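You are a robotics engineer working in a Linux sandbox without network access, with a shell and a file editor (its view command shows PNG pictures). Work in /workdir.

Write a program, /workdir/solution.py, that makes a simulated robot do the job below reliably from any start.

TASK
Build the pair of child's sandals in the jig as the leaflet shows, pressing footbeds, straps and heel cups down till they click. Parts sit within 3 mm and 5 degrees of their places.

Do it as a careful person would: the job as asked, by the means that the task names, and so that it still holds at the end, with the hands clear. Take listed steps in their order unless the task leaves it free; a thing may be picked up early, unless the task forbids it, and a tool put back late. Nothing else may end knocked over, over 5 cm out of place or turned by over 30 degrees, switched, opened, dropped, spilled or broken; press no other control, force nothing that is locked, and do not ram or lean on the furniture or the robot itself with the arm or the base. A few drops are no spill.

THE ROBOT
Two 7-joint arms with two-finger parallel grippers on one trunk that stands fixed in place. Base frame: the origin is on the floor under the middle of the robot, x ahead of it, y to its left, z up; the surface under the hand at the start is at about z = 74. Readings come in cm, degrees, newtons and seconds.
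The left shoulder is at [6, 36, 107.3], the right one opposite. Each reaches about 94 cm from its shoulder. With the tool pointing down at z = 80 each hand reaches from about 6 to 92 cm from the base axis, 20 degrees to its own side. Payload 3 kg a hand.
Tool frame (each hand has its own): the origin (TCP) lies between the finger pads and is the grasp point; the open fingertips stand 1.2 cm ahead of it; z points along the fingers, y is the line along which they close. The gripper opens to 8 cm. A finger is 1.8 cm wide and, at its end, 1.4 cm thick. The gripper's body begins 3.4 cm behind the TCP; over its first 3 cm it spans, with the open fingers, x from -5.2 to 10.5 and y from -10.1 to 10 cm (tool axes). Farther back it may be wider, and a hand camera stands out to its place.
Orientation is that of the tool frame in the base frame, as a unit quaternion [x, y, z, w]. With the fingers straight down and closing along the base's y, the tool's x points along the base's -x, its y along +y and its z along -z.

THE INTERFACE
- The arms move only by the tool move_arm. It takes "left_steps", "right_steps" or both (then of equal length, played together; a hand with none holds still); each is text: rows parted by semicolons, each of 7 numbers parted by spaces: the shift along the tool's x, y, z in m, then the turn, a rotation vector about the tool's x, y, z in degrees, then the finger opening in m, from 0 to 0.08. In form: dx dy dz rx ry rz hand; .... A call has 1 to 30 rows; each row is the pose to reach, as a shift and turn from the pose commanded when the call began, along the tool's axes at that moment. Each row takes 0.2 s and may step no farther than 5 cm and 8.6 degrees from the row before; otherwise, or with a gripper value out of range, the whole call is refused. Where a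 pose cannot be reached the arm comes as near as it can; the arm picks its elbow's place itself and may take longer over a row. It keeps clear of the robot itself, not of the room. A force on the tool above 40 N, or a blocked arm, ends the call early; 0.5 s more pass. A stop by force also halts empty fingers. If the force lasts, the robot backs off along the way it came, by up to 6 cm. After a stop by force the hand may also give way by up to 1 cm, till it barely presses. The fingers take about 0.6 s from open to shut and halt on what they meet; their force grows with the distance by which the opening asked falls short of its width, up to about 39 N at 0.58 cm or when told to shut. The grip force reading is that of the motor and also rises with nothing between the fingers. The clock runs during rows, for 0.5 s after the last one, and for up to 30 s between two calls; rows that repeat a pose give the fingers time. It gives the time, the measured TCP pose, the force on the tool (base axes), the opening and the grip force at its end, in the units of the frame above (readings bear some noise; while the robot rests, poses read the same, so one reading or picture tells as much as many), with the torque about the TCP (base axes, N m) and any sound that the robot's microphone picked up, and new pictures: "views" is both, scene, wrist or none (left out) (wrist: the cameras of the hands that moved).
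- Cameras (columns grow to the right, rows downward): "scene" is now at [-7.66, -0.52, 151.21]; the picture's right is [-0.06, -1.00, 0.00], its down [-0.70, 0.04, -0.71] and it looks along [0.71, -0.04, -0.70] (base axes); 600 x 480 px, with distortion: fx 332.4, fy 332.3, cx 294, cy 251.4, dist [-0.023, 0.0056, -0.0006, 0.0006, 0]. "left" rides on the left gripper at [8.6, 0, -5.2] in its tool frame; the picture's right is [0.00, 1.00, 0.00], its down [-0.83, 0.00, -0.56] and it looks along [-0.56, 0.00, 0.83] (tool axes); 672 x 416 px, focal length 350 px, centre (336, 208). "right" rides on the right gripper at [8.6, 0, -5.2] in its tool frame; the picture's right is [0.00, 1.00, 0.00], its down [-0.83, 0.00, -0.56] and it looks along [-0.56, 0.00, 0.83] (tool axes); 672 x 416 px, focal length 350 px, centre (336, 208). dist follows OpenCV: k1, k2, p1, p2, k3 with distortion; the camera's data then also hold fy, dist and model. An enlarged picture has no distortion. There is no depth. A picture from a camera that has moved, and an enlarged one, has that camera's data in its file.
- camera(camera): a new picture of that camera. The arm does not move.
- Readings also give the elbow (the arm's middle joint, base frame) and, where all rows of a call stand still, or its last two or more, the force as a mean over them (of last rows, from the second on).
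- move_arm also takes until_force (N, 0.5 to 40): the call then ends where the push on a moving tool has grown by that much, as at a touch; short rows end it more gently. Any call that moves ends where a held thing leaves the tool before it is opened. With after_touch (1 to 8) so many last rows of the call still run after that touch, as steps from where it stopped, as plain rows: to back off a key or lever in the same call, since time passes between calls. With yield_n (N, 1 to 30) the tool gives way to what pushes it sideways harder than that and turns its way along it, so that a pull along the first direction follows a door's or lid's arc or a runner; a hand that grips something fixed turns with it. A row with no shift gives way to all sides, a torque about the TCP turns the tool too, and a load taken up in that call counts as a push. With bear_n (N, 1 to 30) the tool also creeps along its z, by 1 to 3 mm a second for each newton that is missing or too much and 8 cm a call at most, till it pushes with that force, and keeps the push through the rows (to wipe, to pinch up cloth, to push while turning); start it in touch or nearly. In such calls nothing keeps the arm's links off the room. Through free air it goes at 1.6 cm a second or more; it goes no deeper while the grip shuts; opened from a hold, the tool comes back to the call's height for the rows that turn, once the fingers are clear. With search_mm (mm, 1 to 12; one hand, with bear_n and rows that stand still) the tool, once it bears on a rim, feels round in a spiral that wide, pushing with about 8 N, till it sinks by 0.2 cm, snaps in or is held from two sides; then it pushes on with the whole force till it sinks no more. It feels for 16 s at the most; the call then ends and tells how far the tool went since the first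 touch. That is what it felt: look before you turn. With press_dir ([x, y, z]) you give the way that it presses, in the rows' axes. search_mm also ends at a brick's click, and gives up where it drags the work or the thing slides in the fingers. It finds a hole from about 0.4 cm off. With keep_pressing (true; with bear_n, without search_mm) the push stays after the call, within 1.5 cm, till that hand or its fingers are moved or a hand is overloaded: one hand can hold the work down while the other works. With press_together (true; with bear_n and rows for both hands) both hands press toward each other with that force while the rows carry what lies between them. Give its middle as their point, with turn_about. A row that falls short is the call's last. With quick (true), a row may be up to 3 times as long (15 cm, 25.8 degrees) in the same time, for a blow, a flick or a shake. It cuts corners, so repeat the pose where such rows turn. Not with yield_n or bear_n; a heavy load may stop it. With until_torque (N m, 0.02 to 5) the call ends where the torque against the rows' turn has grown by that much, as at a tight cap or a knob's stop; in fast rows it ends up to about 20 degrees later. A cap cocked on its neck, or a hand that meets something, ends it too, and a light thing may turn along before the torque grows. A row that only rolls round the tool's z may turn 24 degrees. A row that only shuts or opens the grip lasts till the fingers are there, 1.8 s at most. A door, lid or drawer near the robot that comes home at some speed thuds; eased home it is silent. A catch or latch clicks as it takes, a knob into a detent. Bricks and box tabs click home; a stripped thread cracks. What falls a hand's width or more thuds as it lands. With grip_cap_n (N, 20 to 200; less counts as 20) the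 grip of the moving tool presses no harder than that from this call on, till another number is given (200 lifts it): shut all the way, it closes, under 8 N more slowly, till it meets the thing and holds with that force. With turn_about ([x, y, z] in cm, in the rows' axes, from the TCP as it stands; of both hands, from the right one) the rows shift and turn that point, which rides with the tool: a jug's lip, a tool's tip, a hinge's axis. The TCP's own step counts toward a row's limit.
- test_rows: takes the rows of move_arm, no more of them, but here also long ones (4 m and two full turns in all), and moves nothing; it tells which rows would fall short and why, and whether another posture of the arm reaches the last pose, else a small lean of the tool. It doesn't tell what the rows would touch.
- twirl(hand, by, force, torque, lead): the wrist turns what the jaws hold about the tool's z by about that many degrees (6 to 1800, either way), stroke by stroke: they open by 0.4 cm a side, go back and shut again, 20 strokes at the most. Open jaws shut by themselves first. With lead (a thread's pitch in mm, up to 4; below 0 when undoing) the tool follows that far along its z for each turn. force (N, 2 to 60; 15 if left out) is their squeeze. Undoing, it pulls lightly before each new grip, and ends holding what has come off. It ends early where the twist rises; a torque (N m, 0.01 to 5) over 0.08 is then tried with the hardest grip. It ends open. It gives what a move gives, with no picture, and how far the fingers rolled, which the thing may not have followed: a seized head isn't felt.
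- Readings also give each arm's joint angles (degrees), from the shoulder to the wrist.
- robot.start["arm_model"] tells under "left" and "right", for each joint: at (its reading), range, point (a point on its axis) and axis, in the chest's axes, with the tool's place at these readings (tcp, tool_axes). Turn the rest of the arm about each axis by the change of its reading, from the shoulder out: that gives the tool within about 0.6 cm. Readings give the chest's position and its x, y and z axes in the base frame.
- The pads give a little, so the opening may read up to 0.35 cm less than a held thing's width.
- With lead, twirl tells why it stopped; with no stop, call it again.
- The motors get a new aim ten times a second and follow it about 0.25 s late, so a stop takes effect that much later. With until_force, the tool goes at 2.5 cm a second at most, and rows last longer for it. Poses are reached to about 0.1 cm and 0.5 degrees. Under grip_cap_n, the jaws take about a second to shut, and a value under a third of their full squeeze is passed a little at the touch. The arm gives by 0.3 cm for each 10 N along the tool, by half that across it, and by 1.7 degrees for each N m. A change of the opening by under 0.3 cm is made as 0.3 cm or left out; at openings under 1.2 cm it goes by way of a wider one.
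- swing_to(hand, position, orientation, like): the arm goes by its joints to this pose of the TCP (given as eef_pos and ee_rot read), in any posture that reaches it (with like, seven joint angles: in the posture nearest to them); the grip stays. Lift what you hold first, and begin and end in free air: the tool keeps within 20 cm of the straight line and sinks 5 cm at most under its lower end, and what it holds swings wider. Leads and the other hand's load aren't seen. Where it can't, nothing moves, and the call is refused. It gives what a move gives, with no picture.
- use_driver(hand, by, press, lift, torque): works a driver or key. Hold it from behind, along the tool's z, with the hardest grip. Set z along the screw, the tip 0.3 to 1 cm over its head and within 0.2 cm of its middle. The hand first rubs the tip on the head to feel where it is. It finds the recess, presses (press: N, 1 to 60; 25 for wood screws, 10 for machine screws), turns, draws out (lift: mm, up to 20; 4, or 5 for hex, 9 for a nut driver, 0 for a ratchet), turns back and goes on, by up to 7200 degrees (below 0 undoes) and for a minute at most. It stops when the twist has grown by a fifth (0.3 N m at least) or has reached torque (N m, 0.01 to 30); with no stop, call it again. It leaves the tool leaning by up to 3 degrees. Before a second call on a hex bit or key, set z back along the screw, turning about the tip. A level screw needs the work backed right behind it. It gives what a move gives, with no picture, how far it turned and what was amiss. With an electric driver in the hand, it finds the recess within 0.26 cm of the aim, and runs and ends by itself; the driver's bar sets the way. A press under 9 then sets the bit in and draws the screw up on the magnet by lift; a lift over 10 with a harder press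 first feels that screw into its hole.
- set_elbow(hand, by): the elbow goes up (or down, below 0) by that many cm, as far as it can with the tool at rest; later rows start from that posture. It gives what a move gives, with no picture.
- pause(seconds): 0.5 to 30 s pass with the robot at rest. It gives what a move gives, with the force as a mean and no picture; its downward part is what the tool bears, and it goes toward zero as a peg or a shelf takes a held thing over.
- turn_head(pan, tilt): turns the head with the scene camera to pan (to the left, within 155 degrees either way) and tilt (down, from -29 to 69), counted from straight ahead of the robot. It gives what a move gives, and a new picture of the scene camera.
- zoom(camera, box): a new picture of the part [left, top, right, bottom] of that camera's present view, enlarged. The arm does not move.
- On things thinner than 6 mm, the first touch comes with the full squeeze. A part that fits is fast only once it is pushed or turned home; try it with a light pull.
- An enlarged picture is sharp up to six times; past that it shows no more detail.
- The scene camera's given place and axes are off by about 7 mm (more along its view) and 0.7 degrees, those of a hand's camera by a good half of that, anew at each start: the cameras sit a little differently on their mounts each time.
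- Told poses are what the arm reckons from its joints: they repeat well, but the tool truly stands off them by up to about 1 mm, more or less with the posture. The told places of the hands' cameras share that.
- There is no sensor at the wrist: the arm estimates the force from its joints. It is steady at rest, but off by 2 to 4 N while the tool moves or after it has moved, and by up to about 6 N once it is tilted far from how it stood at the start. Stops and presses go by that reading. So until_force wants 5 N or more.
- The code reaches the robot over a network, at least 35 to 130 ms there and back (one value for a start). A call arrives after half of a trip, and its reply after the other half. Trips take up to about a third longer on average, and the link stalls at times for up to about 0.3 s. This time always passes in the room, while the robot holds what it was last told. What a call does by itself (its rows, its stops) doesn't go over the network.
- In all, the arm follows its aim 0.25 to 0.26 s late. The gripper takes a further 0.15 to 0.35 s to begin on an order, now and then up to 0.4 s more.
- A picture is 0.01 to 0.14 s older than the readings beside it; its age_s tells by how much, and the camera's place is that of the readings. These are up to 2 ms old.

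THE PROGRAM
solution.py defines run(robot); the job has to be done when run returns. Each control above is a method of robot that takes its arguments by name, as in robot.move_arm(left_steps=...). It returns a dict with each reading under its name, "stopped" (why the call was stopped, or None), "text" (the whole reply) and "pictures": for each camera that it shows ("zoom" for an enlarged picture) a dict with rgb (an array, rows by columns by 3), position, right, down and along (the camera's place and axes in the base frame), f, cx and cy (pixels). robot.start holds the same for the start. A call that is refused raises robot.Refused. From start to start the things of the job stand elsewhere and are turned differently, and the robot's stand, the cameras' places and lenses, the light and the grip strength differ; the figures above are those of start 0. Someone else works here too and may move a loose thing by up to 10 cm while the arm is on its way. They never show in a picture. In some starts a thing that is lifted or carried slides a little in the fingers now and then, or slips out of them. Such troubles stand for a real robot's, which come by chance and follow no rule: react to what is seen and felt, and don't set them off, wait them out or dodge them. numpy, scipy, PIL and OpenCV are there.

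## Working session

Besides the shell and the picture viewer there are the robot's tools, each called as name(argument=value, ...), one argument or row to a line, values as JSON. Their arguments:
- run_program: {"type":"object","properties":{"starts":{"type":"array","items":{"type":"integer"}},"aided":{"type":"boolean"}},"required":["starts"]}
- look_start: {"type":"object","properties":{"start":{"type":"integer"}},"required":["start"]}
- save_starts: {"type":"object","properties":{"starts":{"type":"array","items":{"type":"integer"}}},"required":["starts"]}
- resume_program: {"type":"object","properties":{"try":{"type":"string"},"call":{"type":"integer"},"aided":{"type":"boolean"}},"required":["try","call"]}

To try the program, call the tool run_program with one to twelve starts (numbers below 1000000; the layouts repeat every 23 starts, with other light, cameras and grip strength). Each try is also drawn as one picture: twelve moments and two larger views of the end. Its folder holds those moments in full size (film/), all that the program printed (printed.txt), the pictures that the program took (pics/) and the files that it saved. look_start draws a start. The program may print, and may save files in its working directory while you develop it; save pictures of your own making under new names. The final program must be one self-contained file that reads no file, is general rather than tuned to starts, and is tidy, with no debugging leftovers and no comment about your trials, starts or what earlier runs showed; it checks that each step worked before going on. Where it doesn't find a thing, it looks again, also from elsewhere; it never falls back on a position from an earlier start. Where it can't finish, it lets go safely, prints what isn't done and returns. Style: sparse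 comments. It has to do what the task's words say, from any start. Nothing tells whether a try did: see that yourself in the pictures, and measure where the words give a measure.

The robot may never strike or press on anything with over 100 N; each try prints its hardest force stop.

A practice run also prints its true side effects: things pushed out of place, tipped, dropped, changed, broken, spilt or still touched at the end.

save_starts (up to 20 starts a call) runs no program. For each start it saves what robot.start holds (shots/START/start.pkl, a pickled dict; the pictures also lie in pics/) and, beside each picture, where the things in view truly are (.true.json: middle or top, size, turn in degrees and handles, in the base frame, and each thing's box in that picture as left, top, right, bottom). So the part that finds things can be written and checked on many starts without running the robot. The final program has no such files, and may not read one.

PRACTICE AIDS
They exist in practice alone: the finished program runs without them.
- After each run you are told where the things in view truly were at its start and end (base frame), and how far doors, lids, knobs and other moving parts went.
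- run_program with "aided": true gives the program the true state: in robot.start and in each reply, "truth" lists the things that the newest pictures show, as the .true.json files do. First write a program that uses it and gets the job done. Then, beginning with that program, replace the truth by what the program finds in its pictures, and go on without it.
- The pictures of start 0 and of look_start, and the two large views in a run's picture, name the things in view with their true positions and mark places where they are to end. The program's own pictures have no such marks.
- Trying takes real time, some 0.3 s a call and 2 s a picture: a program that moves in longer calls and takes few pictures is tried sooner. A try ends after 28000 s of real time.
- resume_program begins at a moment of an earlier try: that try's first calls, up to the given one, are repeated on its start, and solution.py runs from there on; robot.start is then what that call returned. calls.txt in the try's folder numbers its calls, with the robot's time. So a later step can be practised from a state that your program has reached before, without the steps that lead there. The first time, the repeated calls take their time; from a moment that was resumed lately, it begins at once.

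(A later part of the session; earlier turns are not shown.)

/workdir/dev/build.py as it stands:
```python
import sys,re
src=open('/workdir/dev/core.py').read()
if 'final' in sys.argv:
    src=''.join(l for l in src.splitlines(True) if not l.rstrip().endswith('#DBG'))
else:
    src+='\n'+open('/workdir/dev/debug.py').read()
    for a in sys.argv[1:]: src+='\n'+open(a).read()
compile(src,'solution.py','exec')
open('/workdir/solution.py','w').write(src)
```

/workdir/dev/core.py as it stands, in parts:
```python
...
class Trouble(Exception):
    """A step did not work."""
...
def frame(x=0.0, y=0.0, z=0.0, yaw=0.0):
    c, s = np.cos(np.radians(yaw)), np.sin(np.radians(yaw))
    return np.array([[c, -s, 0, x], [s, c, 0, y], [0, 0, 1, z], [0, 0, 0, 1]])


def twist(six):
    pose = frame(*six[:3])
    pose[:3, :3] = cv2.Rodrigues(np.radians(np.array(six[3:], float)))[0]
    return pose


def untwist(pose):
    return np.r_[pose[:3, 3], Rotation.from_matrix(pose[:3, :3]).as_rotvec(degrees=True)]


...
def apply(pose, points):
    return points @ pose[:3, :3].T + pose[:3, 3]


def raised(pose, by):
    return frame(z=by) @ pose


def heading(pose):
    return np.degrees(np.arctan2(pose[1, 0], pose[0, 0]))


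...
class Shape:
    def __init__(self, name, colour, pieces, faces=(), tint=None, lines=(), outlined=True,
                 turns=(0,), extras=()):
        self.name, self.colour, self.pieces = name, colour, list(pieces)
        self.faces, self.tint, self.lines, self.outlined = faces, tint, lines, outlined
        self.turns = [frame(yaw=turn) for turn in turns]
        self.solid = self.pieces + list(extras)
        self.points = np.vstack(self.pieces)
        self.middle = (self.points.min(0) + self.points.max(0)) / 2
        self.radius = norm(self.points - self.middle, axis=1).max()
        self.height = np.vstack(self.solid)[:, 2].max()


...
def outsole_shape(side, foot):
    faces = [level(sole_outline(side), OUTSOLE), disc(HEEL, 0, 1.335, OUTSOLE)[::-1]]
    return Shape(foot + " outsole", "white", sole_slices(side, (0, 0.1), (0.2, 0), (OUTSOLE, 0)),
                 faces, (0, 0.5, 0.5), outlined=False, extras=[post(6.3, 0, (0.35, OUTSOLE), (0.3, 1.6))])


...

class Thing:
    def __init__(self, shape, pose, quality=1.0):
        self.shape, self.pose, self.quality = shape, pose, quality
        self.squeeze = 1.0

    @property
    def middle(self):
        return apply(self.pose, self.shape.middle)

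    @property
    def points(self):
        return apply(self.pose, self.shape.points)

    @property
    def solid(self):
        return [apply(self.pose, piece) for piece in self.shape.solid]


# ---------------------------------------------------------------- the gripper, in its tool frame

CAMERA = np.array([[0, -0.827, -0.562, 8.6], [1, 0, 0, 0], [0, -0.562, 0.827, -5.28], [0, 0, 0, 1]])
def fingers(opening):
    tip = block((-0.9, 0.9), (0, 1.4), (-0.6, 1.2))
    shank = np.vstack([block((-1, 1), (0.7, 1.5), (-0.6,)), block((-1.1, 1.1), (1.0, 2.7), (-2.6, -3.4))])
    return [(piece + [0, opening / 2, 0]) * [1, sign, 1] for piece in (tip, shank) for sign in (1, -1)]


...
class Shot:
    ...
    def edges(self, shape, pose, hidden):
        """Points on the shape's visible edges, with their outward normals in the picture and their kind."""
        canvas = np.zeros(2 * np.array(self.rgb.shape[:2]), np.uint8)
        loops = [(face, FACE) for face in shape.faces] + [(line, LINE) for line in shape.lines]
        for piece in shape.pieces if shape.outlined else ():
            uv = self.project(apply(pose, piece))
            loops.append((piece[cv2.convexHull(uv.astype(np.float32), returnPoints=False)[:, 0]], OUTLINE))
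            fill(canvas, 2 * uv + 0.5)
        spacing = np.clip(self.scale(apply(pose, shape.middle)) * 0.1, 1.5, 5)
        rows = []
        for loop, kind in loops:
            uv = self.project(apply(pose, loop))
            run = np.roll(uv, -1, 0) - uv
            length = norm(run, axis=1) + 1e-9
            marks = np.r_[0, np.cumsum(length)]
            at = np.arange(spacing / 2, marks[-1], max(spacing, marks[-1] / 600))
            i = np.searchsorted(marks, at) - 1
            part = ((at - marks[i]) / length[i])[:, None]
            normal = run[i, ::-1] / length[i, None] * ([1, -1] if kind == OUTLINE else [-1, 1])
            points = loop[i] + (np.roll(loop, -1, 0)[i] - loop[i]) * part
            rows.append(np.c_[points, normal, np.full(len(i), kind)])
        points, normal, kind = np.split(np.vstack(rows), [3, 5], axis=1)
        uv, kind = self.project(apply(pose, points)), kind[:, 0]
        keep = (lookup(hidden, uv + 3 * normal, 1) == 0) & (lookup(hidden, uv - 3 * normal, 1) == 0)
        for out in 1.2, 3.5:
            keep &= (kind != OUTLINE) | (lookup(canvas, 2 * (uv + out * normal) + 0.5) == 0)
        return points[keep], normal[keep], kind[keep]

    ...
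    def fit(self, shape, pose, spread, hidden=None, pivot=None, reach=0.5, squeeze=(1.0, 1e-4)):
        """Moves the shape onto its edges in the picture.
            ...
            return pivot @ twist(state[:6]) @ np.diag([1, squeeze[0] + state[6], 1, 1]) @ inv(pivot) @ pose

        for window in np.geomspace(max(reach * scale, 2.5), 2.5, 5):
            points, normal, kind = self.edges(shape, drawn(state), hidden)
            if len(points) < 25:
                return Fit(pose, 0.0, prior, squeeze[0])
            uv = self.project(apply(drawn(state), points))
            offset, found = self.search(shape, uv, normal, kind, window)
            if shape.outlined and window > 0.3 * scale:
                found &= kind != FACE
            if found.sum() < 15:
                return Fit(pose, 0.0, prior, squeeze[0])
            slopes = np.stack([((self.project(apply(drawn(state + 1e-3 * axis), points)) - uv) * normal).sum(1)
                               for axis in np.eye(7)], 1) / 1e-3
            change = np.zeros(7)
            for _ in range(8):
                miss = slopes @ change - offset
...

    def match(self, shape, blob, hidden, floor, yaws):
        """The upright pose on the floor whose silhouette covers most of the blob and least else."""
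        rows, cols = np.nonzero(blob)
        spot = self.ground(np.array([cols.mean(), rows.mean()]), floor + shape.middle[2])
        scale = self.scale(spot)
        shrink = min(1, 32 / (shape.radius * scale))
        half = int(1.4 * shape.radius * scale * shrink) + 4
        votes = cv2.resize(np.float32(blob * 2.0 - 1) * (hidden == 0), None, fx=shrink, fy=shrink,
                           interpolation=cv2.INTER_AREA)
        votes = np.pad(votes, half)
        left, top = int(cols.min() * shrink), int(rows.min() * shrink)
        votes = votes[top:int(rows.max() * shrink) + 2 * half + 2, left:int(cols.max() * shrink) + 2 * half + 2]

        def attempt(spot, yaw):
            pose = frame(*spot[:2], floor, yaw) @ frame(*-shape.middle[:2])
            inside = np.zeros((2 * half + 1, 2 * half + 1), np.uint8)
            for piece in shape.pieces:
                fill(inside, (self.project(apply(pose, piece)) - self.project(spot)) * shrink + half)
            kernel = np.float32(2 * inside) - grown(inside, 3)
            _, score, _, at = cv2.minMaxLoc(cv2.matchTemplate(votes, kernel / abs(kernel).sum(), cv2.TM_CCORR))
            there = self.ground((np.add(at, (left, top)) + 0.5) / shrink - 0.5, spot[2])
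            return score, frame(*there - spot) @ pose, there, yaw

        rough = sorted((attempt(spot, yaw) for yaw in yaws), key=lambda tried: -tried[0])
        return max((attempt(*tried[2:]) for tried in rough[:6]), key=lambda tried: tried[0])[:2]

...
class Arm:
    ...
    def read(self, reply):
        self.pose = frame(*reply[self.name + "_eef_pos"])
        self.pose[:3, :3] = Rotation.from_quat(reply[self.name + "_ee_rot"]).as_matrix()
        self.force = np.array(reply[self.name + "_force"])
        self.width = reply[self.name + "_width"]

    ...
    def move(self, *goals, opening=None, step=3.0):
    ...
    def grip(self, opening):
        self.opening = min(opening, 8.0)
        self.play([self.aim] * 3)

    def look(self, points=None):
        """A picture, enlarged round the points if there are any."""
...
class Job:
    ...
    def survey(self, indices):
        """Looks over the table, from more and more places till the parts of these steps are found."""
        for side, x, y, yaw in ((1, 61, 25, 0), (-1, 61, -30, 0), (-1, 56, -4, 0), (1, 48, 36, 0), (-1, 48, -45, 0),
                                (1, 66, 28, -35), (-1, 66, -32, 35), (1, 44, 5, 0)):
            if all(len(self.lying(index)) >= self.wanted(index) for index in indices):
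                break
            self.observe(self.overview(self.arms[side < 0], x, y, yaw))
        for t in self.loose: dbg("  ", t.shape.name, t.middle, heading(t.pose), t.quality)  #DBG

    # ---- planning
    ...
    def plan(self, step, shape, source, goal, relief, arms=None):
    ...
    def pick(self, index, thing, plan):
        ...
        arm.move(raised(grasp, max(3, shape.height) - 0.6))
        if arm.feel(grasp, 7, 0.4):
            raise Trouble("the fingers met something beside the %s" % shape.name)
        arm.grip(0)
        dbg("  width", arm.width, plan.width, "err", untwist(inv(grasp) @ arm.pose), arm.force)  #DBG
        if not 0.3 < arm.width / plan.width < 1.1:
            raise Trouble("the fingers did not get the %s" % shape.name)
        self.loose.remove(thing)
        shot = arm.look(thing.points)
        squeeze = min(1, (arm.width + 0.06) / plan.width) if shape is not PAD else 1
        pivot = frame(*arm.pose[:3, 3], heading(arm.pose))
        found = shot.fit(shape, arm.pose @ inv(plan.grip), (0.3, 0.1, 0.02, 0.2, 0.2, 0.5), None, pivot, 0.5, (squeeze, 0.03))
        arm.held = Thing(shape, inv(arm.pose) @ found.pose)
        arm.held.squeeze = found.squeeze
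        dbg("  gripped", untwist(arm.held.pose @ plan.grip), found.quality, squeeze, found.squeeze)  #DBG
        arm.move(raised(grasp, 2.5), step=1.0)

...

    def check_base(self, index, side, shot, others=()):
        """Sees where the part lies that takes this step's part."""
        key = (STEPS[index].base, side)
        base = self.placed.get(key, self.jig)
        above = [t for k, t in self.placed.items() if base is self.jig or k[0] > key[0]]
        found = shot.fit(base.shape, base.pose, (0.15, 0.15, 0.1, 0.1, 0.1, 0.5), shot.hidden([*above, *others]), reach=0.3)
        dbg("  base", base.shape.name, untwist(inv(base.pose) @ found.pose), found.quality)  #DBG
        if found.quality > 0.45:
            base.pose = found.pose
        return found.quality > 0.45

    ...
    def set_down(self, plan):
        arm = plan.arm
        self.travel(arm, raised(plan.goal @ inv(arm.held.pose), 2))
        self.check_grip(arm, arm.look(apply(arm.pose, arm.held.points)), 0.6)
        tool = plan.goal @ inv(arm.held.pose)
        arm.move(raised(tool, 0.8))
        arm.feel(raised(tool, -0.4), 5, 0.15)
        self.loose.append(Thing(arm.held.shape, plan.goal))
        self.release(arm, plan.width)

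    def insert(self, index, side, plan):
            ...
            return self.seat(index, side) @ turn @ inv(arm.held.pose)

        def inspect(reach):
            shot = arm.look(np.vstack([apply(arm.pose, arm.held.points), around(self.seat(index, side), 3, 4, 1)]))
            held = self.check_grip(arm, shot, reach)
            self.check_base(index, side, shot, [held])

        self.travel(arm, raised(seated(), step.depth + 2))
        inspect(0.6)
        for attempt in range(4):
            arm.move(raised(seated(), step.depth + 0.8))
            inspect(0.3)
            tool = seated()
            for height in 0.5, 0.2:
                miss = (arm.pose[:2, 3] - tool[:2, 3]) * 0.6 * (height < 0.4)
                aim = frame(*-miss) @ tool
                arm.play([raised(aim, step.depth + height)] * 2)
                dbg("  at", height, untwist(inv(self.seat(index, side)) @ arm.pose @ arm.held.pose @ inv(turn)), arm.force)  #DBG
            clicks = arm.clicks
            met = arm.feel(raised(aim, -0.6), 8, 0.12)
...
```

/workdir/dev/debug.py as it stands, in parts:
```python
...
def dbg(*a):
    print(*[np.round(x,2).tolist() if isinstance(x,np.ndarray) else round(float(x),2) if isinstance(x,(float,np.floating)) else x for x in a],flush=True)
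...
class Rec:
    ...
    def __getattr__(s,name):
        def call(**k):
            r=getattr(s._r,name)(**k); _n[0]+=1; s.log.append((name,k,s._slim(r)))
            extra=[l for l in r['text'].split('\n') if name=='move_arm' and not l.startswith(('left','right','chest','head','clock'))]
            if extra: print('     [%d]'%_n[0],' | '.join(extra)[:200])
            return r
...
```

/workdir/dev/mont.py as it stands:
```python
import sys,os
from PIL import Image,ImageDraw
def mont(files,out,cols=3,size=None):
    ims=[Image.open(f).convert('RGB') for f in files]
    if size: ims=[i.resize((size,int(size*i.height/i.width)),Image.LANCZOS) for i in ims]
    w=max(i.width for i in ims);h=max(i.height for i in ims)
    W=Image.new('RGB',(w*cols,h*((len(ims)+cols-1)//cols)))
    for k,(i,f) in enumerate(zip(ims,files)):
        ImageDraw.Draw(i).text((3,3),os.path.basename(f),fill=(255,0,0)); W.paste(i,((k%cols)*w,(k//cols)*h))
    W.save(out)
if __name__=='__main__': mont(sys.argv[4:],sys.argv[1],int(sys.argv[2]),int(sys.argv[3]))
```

View /tmp/m.png

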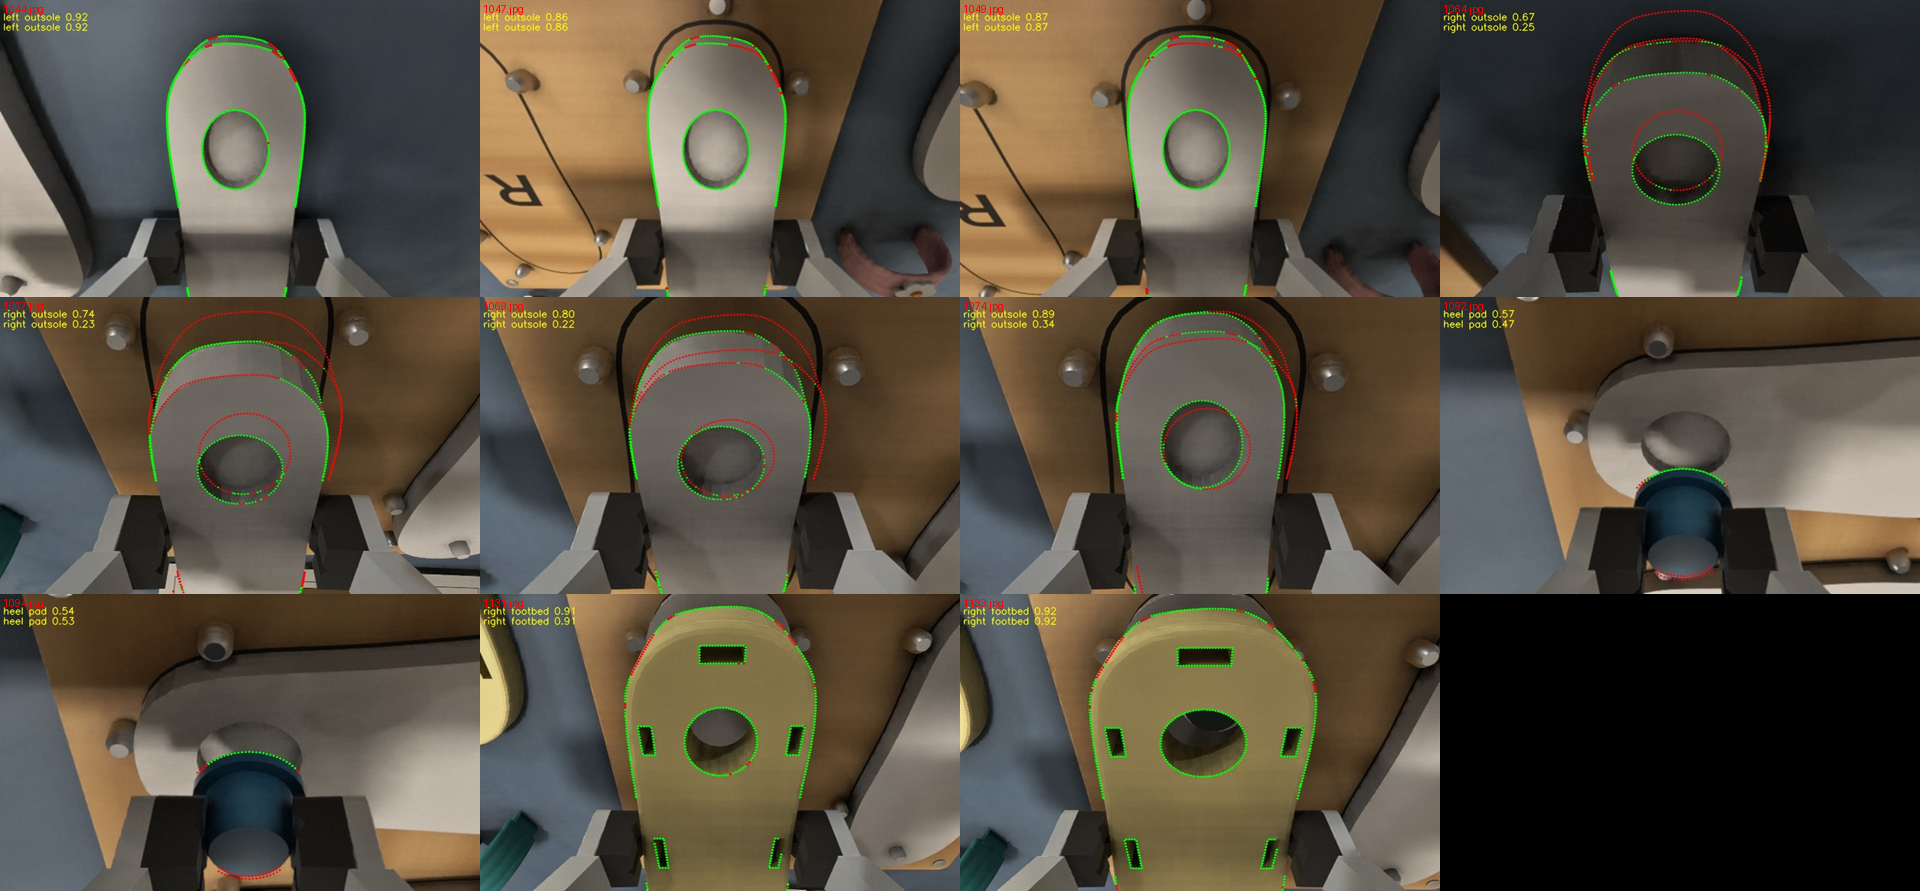

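```bash
cd /workdir && python3 - <<'E'
s=open('dev/core.py').read()
s=s.replace("""    def __init__(self, name, colour, pieces, faces=(), tint=None, lines=(), outlined=True,
                 turns=(0,), extras=()):""","""    def __init__(self, name, colour, pieces, faces=(), tint=None, lines=(), turns=(0,), extras=()):""")
s=s.replace("self.faces, self.tint, self.lines, self.outlined = faces, tint, lines, outlined","self.faces, self.tint, self.lines = faces, tint, lines")
s=s.replace("(0, 0.5, 0.5), outlined=False, extras","(0, 0.5, 0.5), extras")
s=s.replace("for piece in shape.pieces if shape.outlined else ():","for piece in shape.pieces:")
s=s.replace("if shape.outlined and window > 0.3 * scale:","if window > 0.3 * scale:")
s=s.replace("""        self.squeeze = 1.0
""","")
s=s.replace("""class Thing:""","""class Thing:""")
a=s.index("        shot = arm.look(thing.points)\n"); b=s.index("    def check_base(")
s=s[:a]+'''        arm.held = held = Load(shape, inv(plan.grip), plan.width)
        shot, pivot = arm.look(thing.points), frame(*arm.pose[:3, 3], heading(arm.pose))
        found = shot.best_fit(shape, arm.pose @ held.pose, [frame(x) for x in (0, 0.6, -0.6)], 0.85,
                              (0.3, 0.1, 0.02, 0.2, 0.2, 1.5), shot.fingers, pivot, 0.4, (held.squeeze(arm), 0.02))
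        dbg("  gripped", untwist(inv(arm.pose) @ found.pose @ plan.grip), found.quality, held.squeeze(arm), found.squeeze)  #DBG
        held.pose, held.quality, held.bias = inv(arm.pose) @ found.pose, found.quality, found.squeeze - held.squeeze(arm)
        arm.move(raised(grasp, 2.5), step=1.0)

    def check_grip(self, arm, shot):
        """Sees how the part sits in the fingers."""
        held = arm.held
        pose, squeeze = arm.pose @ held.pose, held.squeeze(arm)
        found = shot.fit(held.shape, pose, (0.03, 0.05, 0.03, 0.5, 0.5, 0.7), shot.fingers, arm.pose, 0.12, (squeeze, 0.01))
        dbg("  grip", untwist(inv(arm.pose) @ found.pose @ inv(held.pose)), found.quality, arm.width, found.squeeze - squeeze)  #DBG
        if found.quality < min(0.7, held.quality - 0.2):
            starts = [twist([x, 0, z, 0, turn, 0]) for turn in (0, 8, -8) for x, z in ((0, 0), (0, 0.6), (0.6, 0), (-0.6, 0))]
            other = shot.best_fit(held.shape, pose, starts, 0.85, (0.4, 0.05, 0.4, 1, 8, 1), shot.fingers, arm.pose, 0.45, (squeeze, 0.003))
            dbg("  SLID?", untwist(inv(arm.pose) @ other.pose @ inv(held.pose)), other.quality)  #DBG
            if other.quality > found.quality + 0.15:
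                found = other
        if found.quality < 0.3:
            raise Trouble("the %s is not in the fingers as it should be" % held.shape.name)
        held.pose = inv(arm.pose) @ found.pose
        return Thing(held.shape, found.pose)

'''+s[b:]
s=s.replace('''    def match(self, shape, blob''','''    def best_fit(self, shape, pose, starts, enough, spread, hidden, pivot, *rest):
        """The best of the fits that begin at these shifts in the pivot's axes."""
        best = None
        for start in starts:
            found = self.fit(shape, pivot @ start @ inv(pivot) @ pose, spread, hidden, pivot @ start, *rest)
            if best is None or found.quality > best.quality + 0.02:
                best = found
            if best.quality > enough:
                break
        return best

    def match(self, shape, blob''')
s=s.replace('''# ---------------------------------------------------------------- the gripper, in its tool frame
''','''class Load(Thing):
    """A part in the fingers, with its pose in the tool frame. The foam gives in the grip."""

    def __init__(self, shape, pose, width):
        super().__init__(shape, pose)
        self.width, self.bias = width, 0.0

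    def squeeze(self, arm):
        return min(1.0, (arm.width + 0.06) / self.width + self.bias)


# ---------------------------------------------------------------- the gripper, in its tool frame
''')
s=s.replace("self.check_grip(arm, arm.look(apply(arm.pose, arm.held.points)), 0.6)","self.check_grip(arm, arm.look(apply(arm.pose, arm.held.points)))")
s=s.replace("def inspect(reach):","def inspect():").replace("self.check_grip(arm, shot, reach)","self.check_grip(arm, shot)").replace("inspect(0.6)","inspect()").replace("inspect(0.3)","inspect()")
s=s.replace('''        for t in self.loose: dbg("  ", t.shape.name, t.middle, heading(t.pose), t.quality)  #DBG
''','''        for t in self.loose if len(indices) > 1 else (): dbg("  ", t.shape.name, t.middle, heading(t.pose), t.quality)  #DBG
''')
open('dev/core.py','w').write(s)
E
sed -i "s/' | '.join(extra)\[:200\]/' | '.join(extra).replace('the force on the tool changed by as much as was asked; the commanded pose now lies on the row\\\\'s line, as far along as the tool got','force')[:200]/" dev/debug.py; grep -n extra dev/debug.py
python3 dev/build.py; OVER=0 python3 dev/t_detect.py 0 1 2 3 4 5 6 7 8
```

```text
24:            extra=[l for l in r['text'].split('\n') if name=='move_arm' and not l.startswith(('left','right','chest','head','clock'))]
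25:            if extra: print('     [%d]'%_n[0],' | '.join(extra).replace('the force on the tool changed by as much as was asked; the commanded pose now lies on the row\'s line, as far along as the tool got','force')[:200])
0 left 0.7s [ 0.03 -0.  ] out 0.82; MISS outsole [37, 26, 162, 175]; pad 0.87; pad 0.87; toe 0.76; toe 0.67
0 right 1.1s [-0.01  0.02] out 0.83; foo 0.92; foo 0.79; toe 0.65; toe 0.91; ins 0.82; ins 0.84; cup 0.86; cup 0.79
1 left 1.2s [-0.   -0.01] out 0.85; pad 0.84; pad 0.76; toe 0.78; toe 0.85
1 right 0.9s [ 0.   -0.01] MISS outsole [558, 71, 653, 207]; foo 0.96; foo 0.96; toe 0.77; toe 0.76; ins 0.87; ins 0.77; cup 0.89; cup 0.85
2 left 0.9s [ 0.04 -0.01] out 0.93; MISS outsole [143, 88, 243, 217]; pad 0.90; pad 0.89; toe 0.73; toe 0.80
2 right 1.4s [ 0.03 -0.03] MISS outsole [534, 132, 597, 250]; pad 0.85; foo 0.57; foo 0.55; toe 0.81; toe 0.69; ins 0.82; ins 0.72; cup 0.88; cup 0.93
3 left 0.9s [ 0.01 -0.03] MISS outsole [239, 171, 292, 279]; MISS outsole [113, 160, 197, 271]; pad 0.86; pad 0.80; toe 0.75; toe 0.76; ins 0.87
3 right 0.8s [ 0.05 -0.04] out 0.92; foo 0.93; foo 0.95; toe 0.74; ins 0.78; ins 0.77; cup 0.85; cup 0.87
4 left 0.8s [ 0.01 -0.06] MISS outsole [273, 204, 324, 307]; MISS outsole [142, 193, 252, 293]; pad 0.84; pad 0.80; toe 0.76; toe 0.78
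4 right 1.3s [ 0.02 -0.04] out 0.86; foo 0.94; foo 0.97; toe 0.61; ins 0.81; ins 0.75; cup 0.81; cup 0.85
5 left 1.1s [ 0.03 -0.02] MISS outsole [274, 178, 322, 276]; MISS outsole [192, 154, 242, 259]; pad 0.91; pad 0.94; toe 0.68; toe 0.76
5 right 1.3s [ 0.02 -0.03] out 0.94; foo 0.88; foo 0.84; toe 0.69; toe 0.83; ins 0.77; ins 0.77; cup 0.86
6 left 0.8s [ 0.03 -0.06] MISS outsole [228, 187, 302, 301]; MISS outsole [113, 192, 224, 301]; pad 0.81; pad 0.78; toe 0.80; toe 0.78
6 right 1.1s [ 0.02 -0.04] out 0.82; foo 0.98; foo 0.94; toe 0.72; toe 0.89; ins 0.87; ins 0.75; cup 0.90; cup 0.80
7 left 1.1s [ 0.02 -0.05] out 0.91; MISS outsole [132, 113, 207, 247]; pad 0.91; pad 0.89; toe 0.76; toe 0.68
7 right 1.0s [ 0.05 -0.05] foo 0.87; foo 0.83; toe 0.60; toe 0.76; ins 0.71; cup 0.88; cup 0.86
8 left 1.2s [-0.01 -0.02] out 0.97; out 0.83; pad 0.85; pad 0.88; toe 0.85; toe 0.71; ins 0.83
8 right 0.9s [-0.   -0.01] out 0.94; MISS outsole [490, 60, 566, 193]; foo 0.74; foo 0.54; toe 0.81; toe 0.76; ins 0.73; ins 0.78; cup 0.88; cup 0.90
```

run_program(
  starts=[12],
)

```text
start 12: the program crashed; ended at 275 s after 178 calls; force stops 0; side effects: none; picture: runs/009_start12/film.png
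truly, at the start (base frame, cm): white left-foot outsole middle [68.7, 27.0, 74.8], turned -77.0 degrees; blue heel pad middle [78.0, 41.8, 74.8], turned -98.0 degrees; white right-foot outsole middle [66.1, 17.3, 74.8], turned -84.0 degrees; blue heel pad middle [83.7, 38.7, 74.8], turned -111.0 degrees; yellow left-foot footbed middle [67.4, -17.1, 74.6], turned -86.0 degrees; pink toe strap middle [80.7, 27.9, 75.9], turned -90.0 degrees; teal instep strap middle [83.2, -18.3, 76.4], turned -66.0 degrees; purple heel cup middle [74.0, -38.6, 75.7], turned -84.0 degrees; yellow right-foot footbed middle [66.8, -26.5, 74.6], turned -81.0 degrees; pink toe strap middle [78.3, 16.4, 75.9], turned -83.0 degrees; teal instep strap middle [89.8, -29.3, 76.4], turned -50.0 degrees; purple heel cup middle [82.1, -36.6, 75.7], turned -55.0 degrees; door lever middle [33.5, 65.7, 102.1], turned to -0.0 degrees (shut 0.0, open 40.0)
truly, at the end (base frame, cm): white left-foot outsole middle [74.7, 5.6, 75.6], turned -85.0 degrees; white right-foot outsole middle [75.4, -4.8, 75.6], turned -86.0 degrees; yellow left-foot footbed middle [74.7, 5.6, 76.4], turned -85.0 degrees; pink toe strap middle [78.3, 5.8, 78.1], turned -85.0 degrees; teal instep strap middle [83.2, -18.3, 76.4], turned -66.0 degrees; purple heel cup middle [74.0, -38.6, 75.7], turned -84.0 degrees; yellow right-foot footbed middle [75.4, -4.8, 76.4], turned -86.0 degrees; pink toe strap middle [78.3, 16.4, 75.9], turned -83.0 degrees; teal instep strap middle [89.8, -29.3, 76.4], turned -50.0 degrees; purple heel cup middle [82.1, -36.6, 75.7], turned -55.0 degrees; sandal leaflet middle [98.8, 11.4, 87.3], turned -94.0 degrees
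truly, parts that move: door lever turns from 0 (shut) to 40 (open) degrees: -0 at the start, -0 to -0 on the way, -0 at the end
 0.51
  at 0.5 [0.04, -0.02, 1.68, -0.11, -0.22, -0.08] [0.7, -0.5, -1.0]
  at 0.2 [0.06, -0.01, 1.37, -0.11, -0.22, -0.08] [-0.3, -0.5, -1.1]
     [153] stopped in row 12 (right hand): force
  in True [0.09, -0.01, 0.39, -0.1, -0.11, -0.08] [0.6, -0.8, 0.7]
     [154] heard: snap | stopped in row 16 (right hand): force
  pressed True [0.13, 0.05, 0.26, 0.02, -0.46, -0.3] [-0.1, -0.4, 3.8]
  base left outsole [0.0, -0.0, 0.0, -0.0, -0.0, 0.0] 0.0
verify left footbed 1 [0.14, 0.03, 0.26, 0.06, 0.03, -0.24] 0.96
PLAN toe strap 1 1.47 True left [0.03, 0.0, 2.37, 180.0, 5.0, -0.0] 6.71 [np.float64(1.5), np.float64(1.6), np.float64(9.0), np.float64(8.3)]
pick toe strap left [80.51, 27.79, 74.1, -0.0, -0.31, -0.57] 0.69 [80.61, 27.77, 73.94, -0.09, -0.12, -0.41] 0.92
  width 3.53 5.3 err [-0.04, 0.01, 0.01, -0.24, 0.07, 0.06] [0.4, -2.0, -1.4]
  gripped [-0.01, 0.02, -0.04, 0.26, 0.12, 0.01] 0.99 0.68 0.69
  grip [0.04, 0.01, 0.02, -0.06, -3.38, -0.09] 0.94 5.12 0.01
  base left footbed [-0.12, 0.03, -0.12, 0.0, -0.05, 0.0] 1.0
  grip [-0.02, -0.03, -0.03, 0.07, -0.46, 0.08] 0.86 5.15 0.02
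  base left footbed [0.01, -0.02, 0.03, -0.01, -0.04, 0.0] 1.0
  at 0.5 [0.03, -0.0, 1.35, 0.15, 0.09, -0.04] [-0.2, -0.7, -0.8]
  at 0.2 [0.02, 0.01, 1.04, 0.15, 0.1, -0.15] [-0.8, -0.7, -0.2]
     [174] stopped in row 13 (left hand): force
  in True [0.09, -0.03, 0.16, 0.15, 0.09, -0.04] [-0.5, -0.8, -0.3]
     [175] heard: snap | stopped in row 16 (left hand): force
  pressed True [0.01, 0.01, 0.03, -0.08, -0.01, -0.04] [0.4, 1.0, 2.4]
  base left footbed [-0.08, 0.06, 0.01, -0.01, 0.08, 0.31] 1.0
verify toe strap 1 [0.01, -0.01, 0.01, -0.34, 0.44, -0.18] 0.87
cpu 17 calls 178
Traceback (most recent call last):
  File "solution.py", line 1098, in run
    try: _run(rec)
         ~~~~^^^^^
  File "solution.py", line 1066, in run
    Job(robot).run()
    ~~~~~~~~~~~~~~^^
  File "solution.py", line 1060, in run
    self.do_step(index)
    ~~~~~~~~~~~~^^^^^^^
  File "solution.py", line 1044, in do_step
    dbg("PLAN", thing.shape.name, side, cost, direct, plan.arm.name, pp(plan.grip), plan.opening, [round(o[0][0], 1) for o in options])  #DBG
                                                      ^^^^^^^^^^^^^
AttributeError: 'NoneType' object has no attribute 'name'
```

```bash
cd /workdir && grep -v '^   [a-z]' runs/009_start12/printed.txt | cut -c1-150 | sed -n 17,112p; python3 dev/mont.py /tmp/m.png 4 480 $(ls runs/009_start12/dbg/*.jpg | tail -n 20)
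```

```text
PLAN left outsole 1 0.85 True left [-1.0, 0.09, 1.42, 180.0, 0.0, 180.0] 7.33 [np.float64(0.8), np.float64(2.4)]
pick left outsole left [68.6, 26.82, 74.07, -0.01, 0.34, 12.45] 0.97 [68.63, 26.8, 73.99, -0.06, 0.15, 12.48] 0.93
  width 4.03 5.93 err [-0.03, 0.06, -0.02, -0.11, -0.01, -0.15] [-0.5, -1.9, -0.8]
  gripped [-0.03, 0.02, 0.02, 0.18, -0.11, 0.51] 0.91 0.69 0.69
  grip [0.02, 0.05, -0.02, 0.39, -0.02, 0.19] 0.83 4.03 0.0
  base jig [-0.02, 0.03, 0.01, 0.07, 0.05, -0.01] 0.91
  grip [-0.05, 0.0, 0.01, 0.17, -0.01, 0.18] 0.88 4.03 0.0
  base jig [-0.03, 0.0, 0.0, -0.04, -0.04, 0.02] 0.92
  at 0.5 [-0.02, 0.04, 1.28, -0.2, -0.17, -0.08] [-0.3, -1.1, -1.4]
  at 0.2 [-0.02, -0.07, 0.99, -0.2, -0.17, -0.08] [-0.8, -0.9, -1.2]
     [54] stopped in row 13 (left hand): force
  in True [0.05, -0.08, -0.02, -0.2, -0.17, -0.08] [-1.0, 0.3, 4.2]
  base jig [0.02, -0.0, -0.0, 0.03, 0.12, -0.03] 0.97
verify left outsole 1 [-0.03, -0.09, 0.03, -0.02, 0.11, 0.48] 0.91
PLAN right outsole -1 2.37 True right [-3.03, -0.07, 1.49, 180.0, 5.0, 180.0] 6.99 [np.float64(2.4)]
pick right outsole right [66.05, 17.29, 74.05, -0.03, 0.17, 6.07] 0.9 [66.09, 17.3, 73.98, -0.08, 0.01, 6.07] 0.87
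  width 3.83 5.59 err [-0.07, 0.04, -0.05, 0.04, 0.07, 0.1] [0.6, 0.3, 0.1]
  gripped [0.07, -0.05, 0.01, -0.09, -0.09, -0.34] 0.71 0.7 0.68
  grip [0.03, -0.02, -0.01, -0.05, 0.02, -0.07] 0.77 3.83 -0.0
  base jig [0.02, 0.0, 0.06, 0.07, 0.01, 0.08] 0.91
  grip [-0.02, 0.01, -0.0, -0.02, 0.19, -0.04] 0.76 3.83 -0.0
  base jig [0.02, 0.01, -0.02, 0.06, 0.01, -0.06] 1.0
  at 0.5 [0.02, 0.03, 1.3, -0.01, 0.27, 0.01] [1.0, -0.7, -1.3]
  at 0.2 [0.03, 0.01, 1.03, -0.01, 0.27, 0.01] [0.9, -0.8, -0.1]
     [74] stopped in row 13 (right hand): force
  in True [-0.01, -0.01, 0.01, -0.24, 0.17, -0.0] [1.0, -0.4, 0.6]
  base jig [0.08, -0.01, -0.02, -0.21, -0.07, 0.06] 0.97
verify right outsole -1 [-0.08, -0.05, 0.04, -0.19, 0.09, -0.16] 0.9
PLAN heel pad 1 0.02 True left [0.0, 0.0, 1.82, 180.0, 0.0, 180.0] 3.4 [np.float64(0.0), np.float64(0.4), np.float64(0.1), np.float64(0.4)]
pick heel pad left [77.92, 41.75, 73.95, 0.06, -0.02, -2.38] 0.79 [77.95, 41.75, 73.99, 0.02, -0.02, -3.41] 1.0
  width 1.78 2.0 err [0.06, -0.01, -0.0, 0.0, 0.0, -0.12] [0.2, -1.6, -0.7]
  gripped [0.0, -0.01, -0.03, -0.02, -0.07, -0.22] 0.91 0.92 0.96
  grip [-0.01, 0.03, 0.0, 0.03, -0.28, 0.02] 0.57 1.78 -0.01
  SLID? [-0.11, 0.03, 0.13, -0.07, -3.14, 0.04] 0.57
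  base left outsole [0.05, -0.01, -0.01, -0.06, -0.0, 0.08] 0.72
  grip [-0.03, 0.0, -0.02, -0.04, -0.2, -0.03] 0.6 1.78 -0.01
  SLID? [-0.2, -0.01, 0.14, -0.41, 0.18, 0.23] 0.62
  base left outsole [0.01, -0.01, 0.01, -0.05, -0.02, -0.0] 0.65
  at 0.5 [-0.06, -0.02, 0.9, -0.12, 0.14, -0.03] [0.1, -1.5, -0.8]
  at 0.2 [0.01, -0.02, 0.59, -0.12, 0.14, -0.03] [-0.7, -1.5, -0.8]
     [94] stopped in row 7 (left hand): force
  in True [0.07, -0.02, 0.03, -0.12, 0.14, -0.03] [-0.9, -2.4, -2.0]
  base left outsole [-0.05, 0.01, 0.04, 0.0, 0.01, -0.03] 0.75
verify heel pad 1 [0.06, -0.47, -0.67, -1.49, -2.44, 0.4] 0.65
PLAN heel pad -1 0.51 True left [-0.03, 0.0, 1.89, 180.0, 5.0, 180.0] 3.4 [np.float64(0.5)]
pick heel pad left [83.66, 38.62, 73.92, 0.09, -0.05, 0.48] 0.91 [83.65, 38.68, 73.95, 0.05, -0.08, 1.04] 1.0
  width 1.78 2.0 err [0.0, 0.02, -0.04, 0.28, -0.18, 0.1] [0.0, -1.4, -0.3]
  gripped [0.02, 0.01, -0.0, -0.01, 0.03, -0.08] 0.65 0.92 0.96
  grip [-0.03, 0.05, -0.03, -0.01, -0.13, -0.01] 0.54 1.78 -0.0
  base right outsole [0.01, 0.02, -0.03, -0.06, 0.02, 0.02] 0.74
  grip [-0.01, -0.04, -0.01, 0.04, 0.03, 0.1] 0.57 1.78 0.0
  base right outsole [-0.04, -0.0, 0.03, 0.0, 0.02, 0.07] 0.65
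  at 0.5 [0.04, -0.04, 0.89, 0.13, 0.14, -0.03] [-0.5, -1.8, -1.3]
  at 0.2 [0.05, -0.02, 0.63, 0.13, 0.14, -0.03] [1.3, -1.4, -1.4]
     [113] stopped in row 7 (left hand): force
  in True [0.05, -0.01, 0.03, 0.13, 0.14, -0.03] [0.8, -0.7, -0.3]
  base right outsole [0.02, -0.02, 0.02, -0.0, -0.0, -0.09] 0.77
verify heel pad -1 [0.01, -0.42, -0.56, -0.9, 0.23, -0.58] 0.78
PLAN right footbed -1 0.7 True right [-1.0, -0.09, 1.45, 180.0, 0.0, 180.0] 7.33 [np.float64(1.9), np.float64(0.7)]
pick right footbed right [66.78, -26.56, 74.05, -0.0, 0.22, 9.31] 0.87 [66.79, -26.54, 73.99, -0.03, 0.1, 9.31] 0.95
  width 4.98 5.93 err [0.04, -0.02, -0.03, 0.12, -0.1, 0.02] [1.1, 0.2, 0.9]
  gripped [-0.05, -0.03, 0.01, -0.07, 0.18, -0.08] 0.94 0.85 0.84
  grip [0.01, -0.0, 0.02, 0.01, 0.1, 0.04] 0.91 4.98 -0.0
  base right outsole [0.01, 0.03, -0.3, -0.02, -0.06, 0.21] 0.96
  grip [-0.06, -0.02, -0.08, -0.08, 1.42, -0.08] 0.59 5.94 0.0
  SLID? [-0.06, -0.03, -0.09, 0.05, 2.07, -0.04] 0.89
  base right outsole [0.01, -0.0, -0.1, -0.01, -0.04, 0.03] 0.73
  at 0.5 [-0.01, 0.04, 1.76, 0.36, -0.01, 0.18] [0.7, -0.3, -0.7]
  at 0.2 [-0.01, -0.05, 1.46, 0.36, -0.01, 0.18] [1.2, -0.5, -0.1]
     [133] stopped in row 12 (right hand): force
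  in True [0.02, -0.04, 0.45, 0.36, -0.01, 0.18] [-0.1, -0.2, -0.7]
     [134] heard: snap | stopped in row 15 (right hand): force
  pressed True [0.11, -0.0, 0.3, 0.12, -0.46, -0.06] [3.3, 0.2, 0.7]
  base right outsole [0.0, 0.0, 0.0, 0.0, 0.0, -0.0] 0.0
verify right footbed -1 [-0.02, 0.14, 0.38, -0.12, 0.08, -0.34] 0.91
PLAN left footbed 1 1.85 True right [-1.05, 0.09, 1.59, 180.0, 10.0, 180.0] 7.33 [np.float64(1.9)]
pick left footbed right [67.34, -17.14, 74.02, 0.02, 0.26, 3.46] 0.94 [67.37, -17.16, 73.99, 0.0, 0.1, 3.47] 0.94
  width 4.98 5.93 err [0.04, 0.03, 0.01, -0.16, 0.01, -0.08] [0.7, -0.2, 0.8]
  gripped [-0.06, 0.0, -0.02, 0.08, 0.08, 0.06] 0.94 0.85 0.84
  grip [0.03, 0.01, -0.02, -0.06, -0.08, -0.1] 0.9 4.98 -0.0
  base left outsole [0.07, 0.03, -0.16, 0.0, -0.02, -0.07] 0.68
  grip [-0.07, 0.01, 0.02, 0.14, 0.05, 0.07] 0.89 5.94 -0.01
  base left outsole [0.03, 0.01, -0.14, -0.01, -0.03, -0.06] 0.51
  at 0.5 [0.04, -0.02, 1.68, -0.11, -0.22, -0.08] [0.7, -0.5, -1.0]
  at 0.2 [0.06, -0.01, 1.37, -0.11, -0.22, -0.08] [-0.3, -0.5, -1.1]
     [153] stopped in row 12 (right hand): force
  in True [0.09, -0.01, 0.39, -0.1, -0.11, -0.08] [0.6, -0.8, 0.7]
     [154] heard: snap | stopped in row 16 (right hand): force
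  pressed True [0.13, 0.05, 0.26, 0.02, -0.46, -0.3] [-0.1, -0.4, 3.8]
  base left outsole [0.0, -0.0, 0.0, -0.0, -0.0, 0.0] 0.0
verify left footbed 1 [0.14, 0.03, 0.26, 0.06, 0.03, -0.24] 0.96
PLAN toe strap 1 1.47 True left [0.03, 0.0, 2.37, 180.0, 5.0, -0.0] 6.71 [np.float64(1.5), np.float64(1.6), np.float64(9.0), np.float64(8.3)]
pick toe strap left [80.51, 27.79, 74.1, -0.0, -0.31, -0.57] 0.69 [80.61, 27.77, 73.94, -0.09, -0.12, -0.41] 0.92
  width 3.53 5.3 err [-0.04, 0.01, 0.01, -0.24, 0.07, 0.06] [0.4, -2.0, -1.4]
  gripped [-0.01, 0.02, -0.04, 0.26, 0.12, 0.01] 0.99 0.68 0.69
  grip [0.04, 0.01, 0.02, -0.06, -3.38, -0.09] 0.94 5.12 0.01
```

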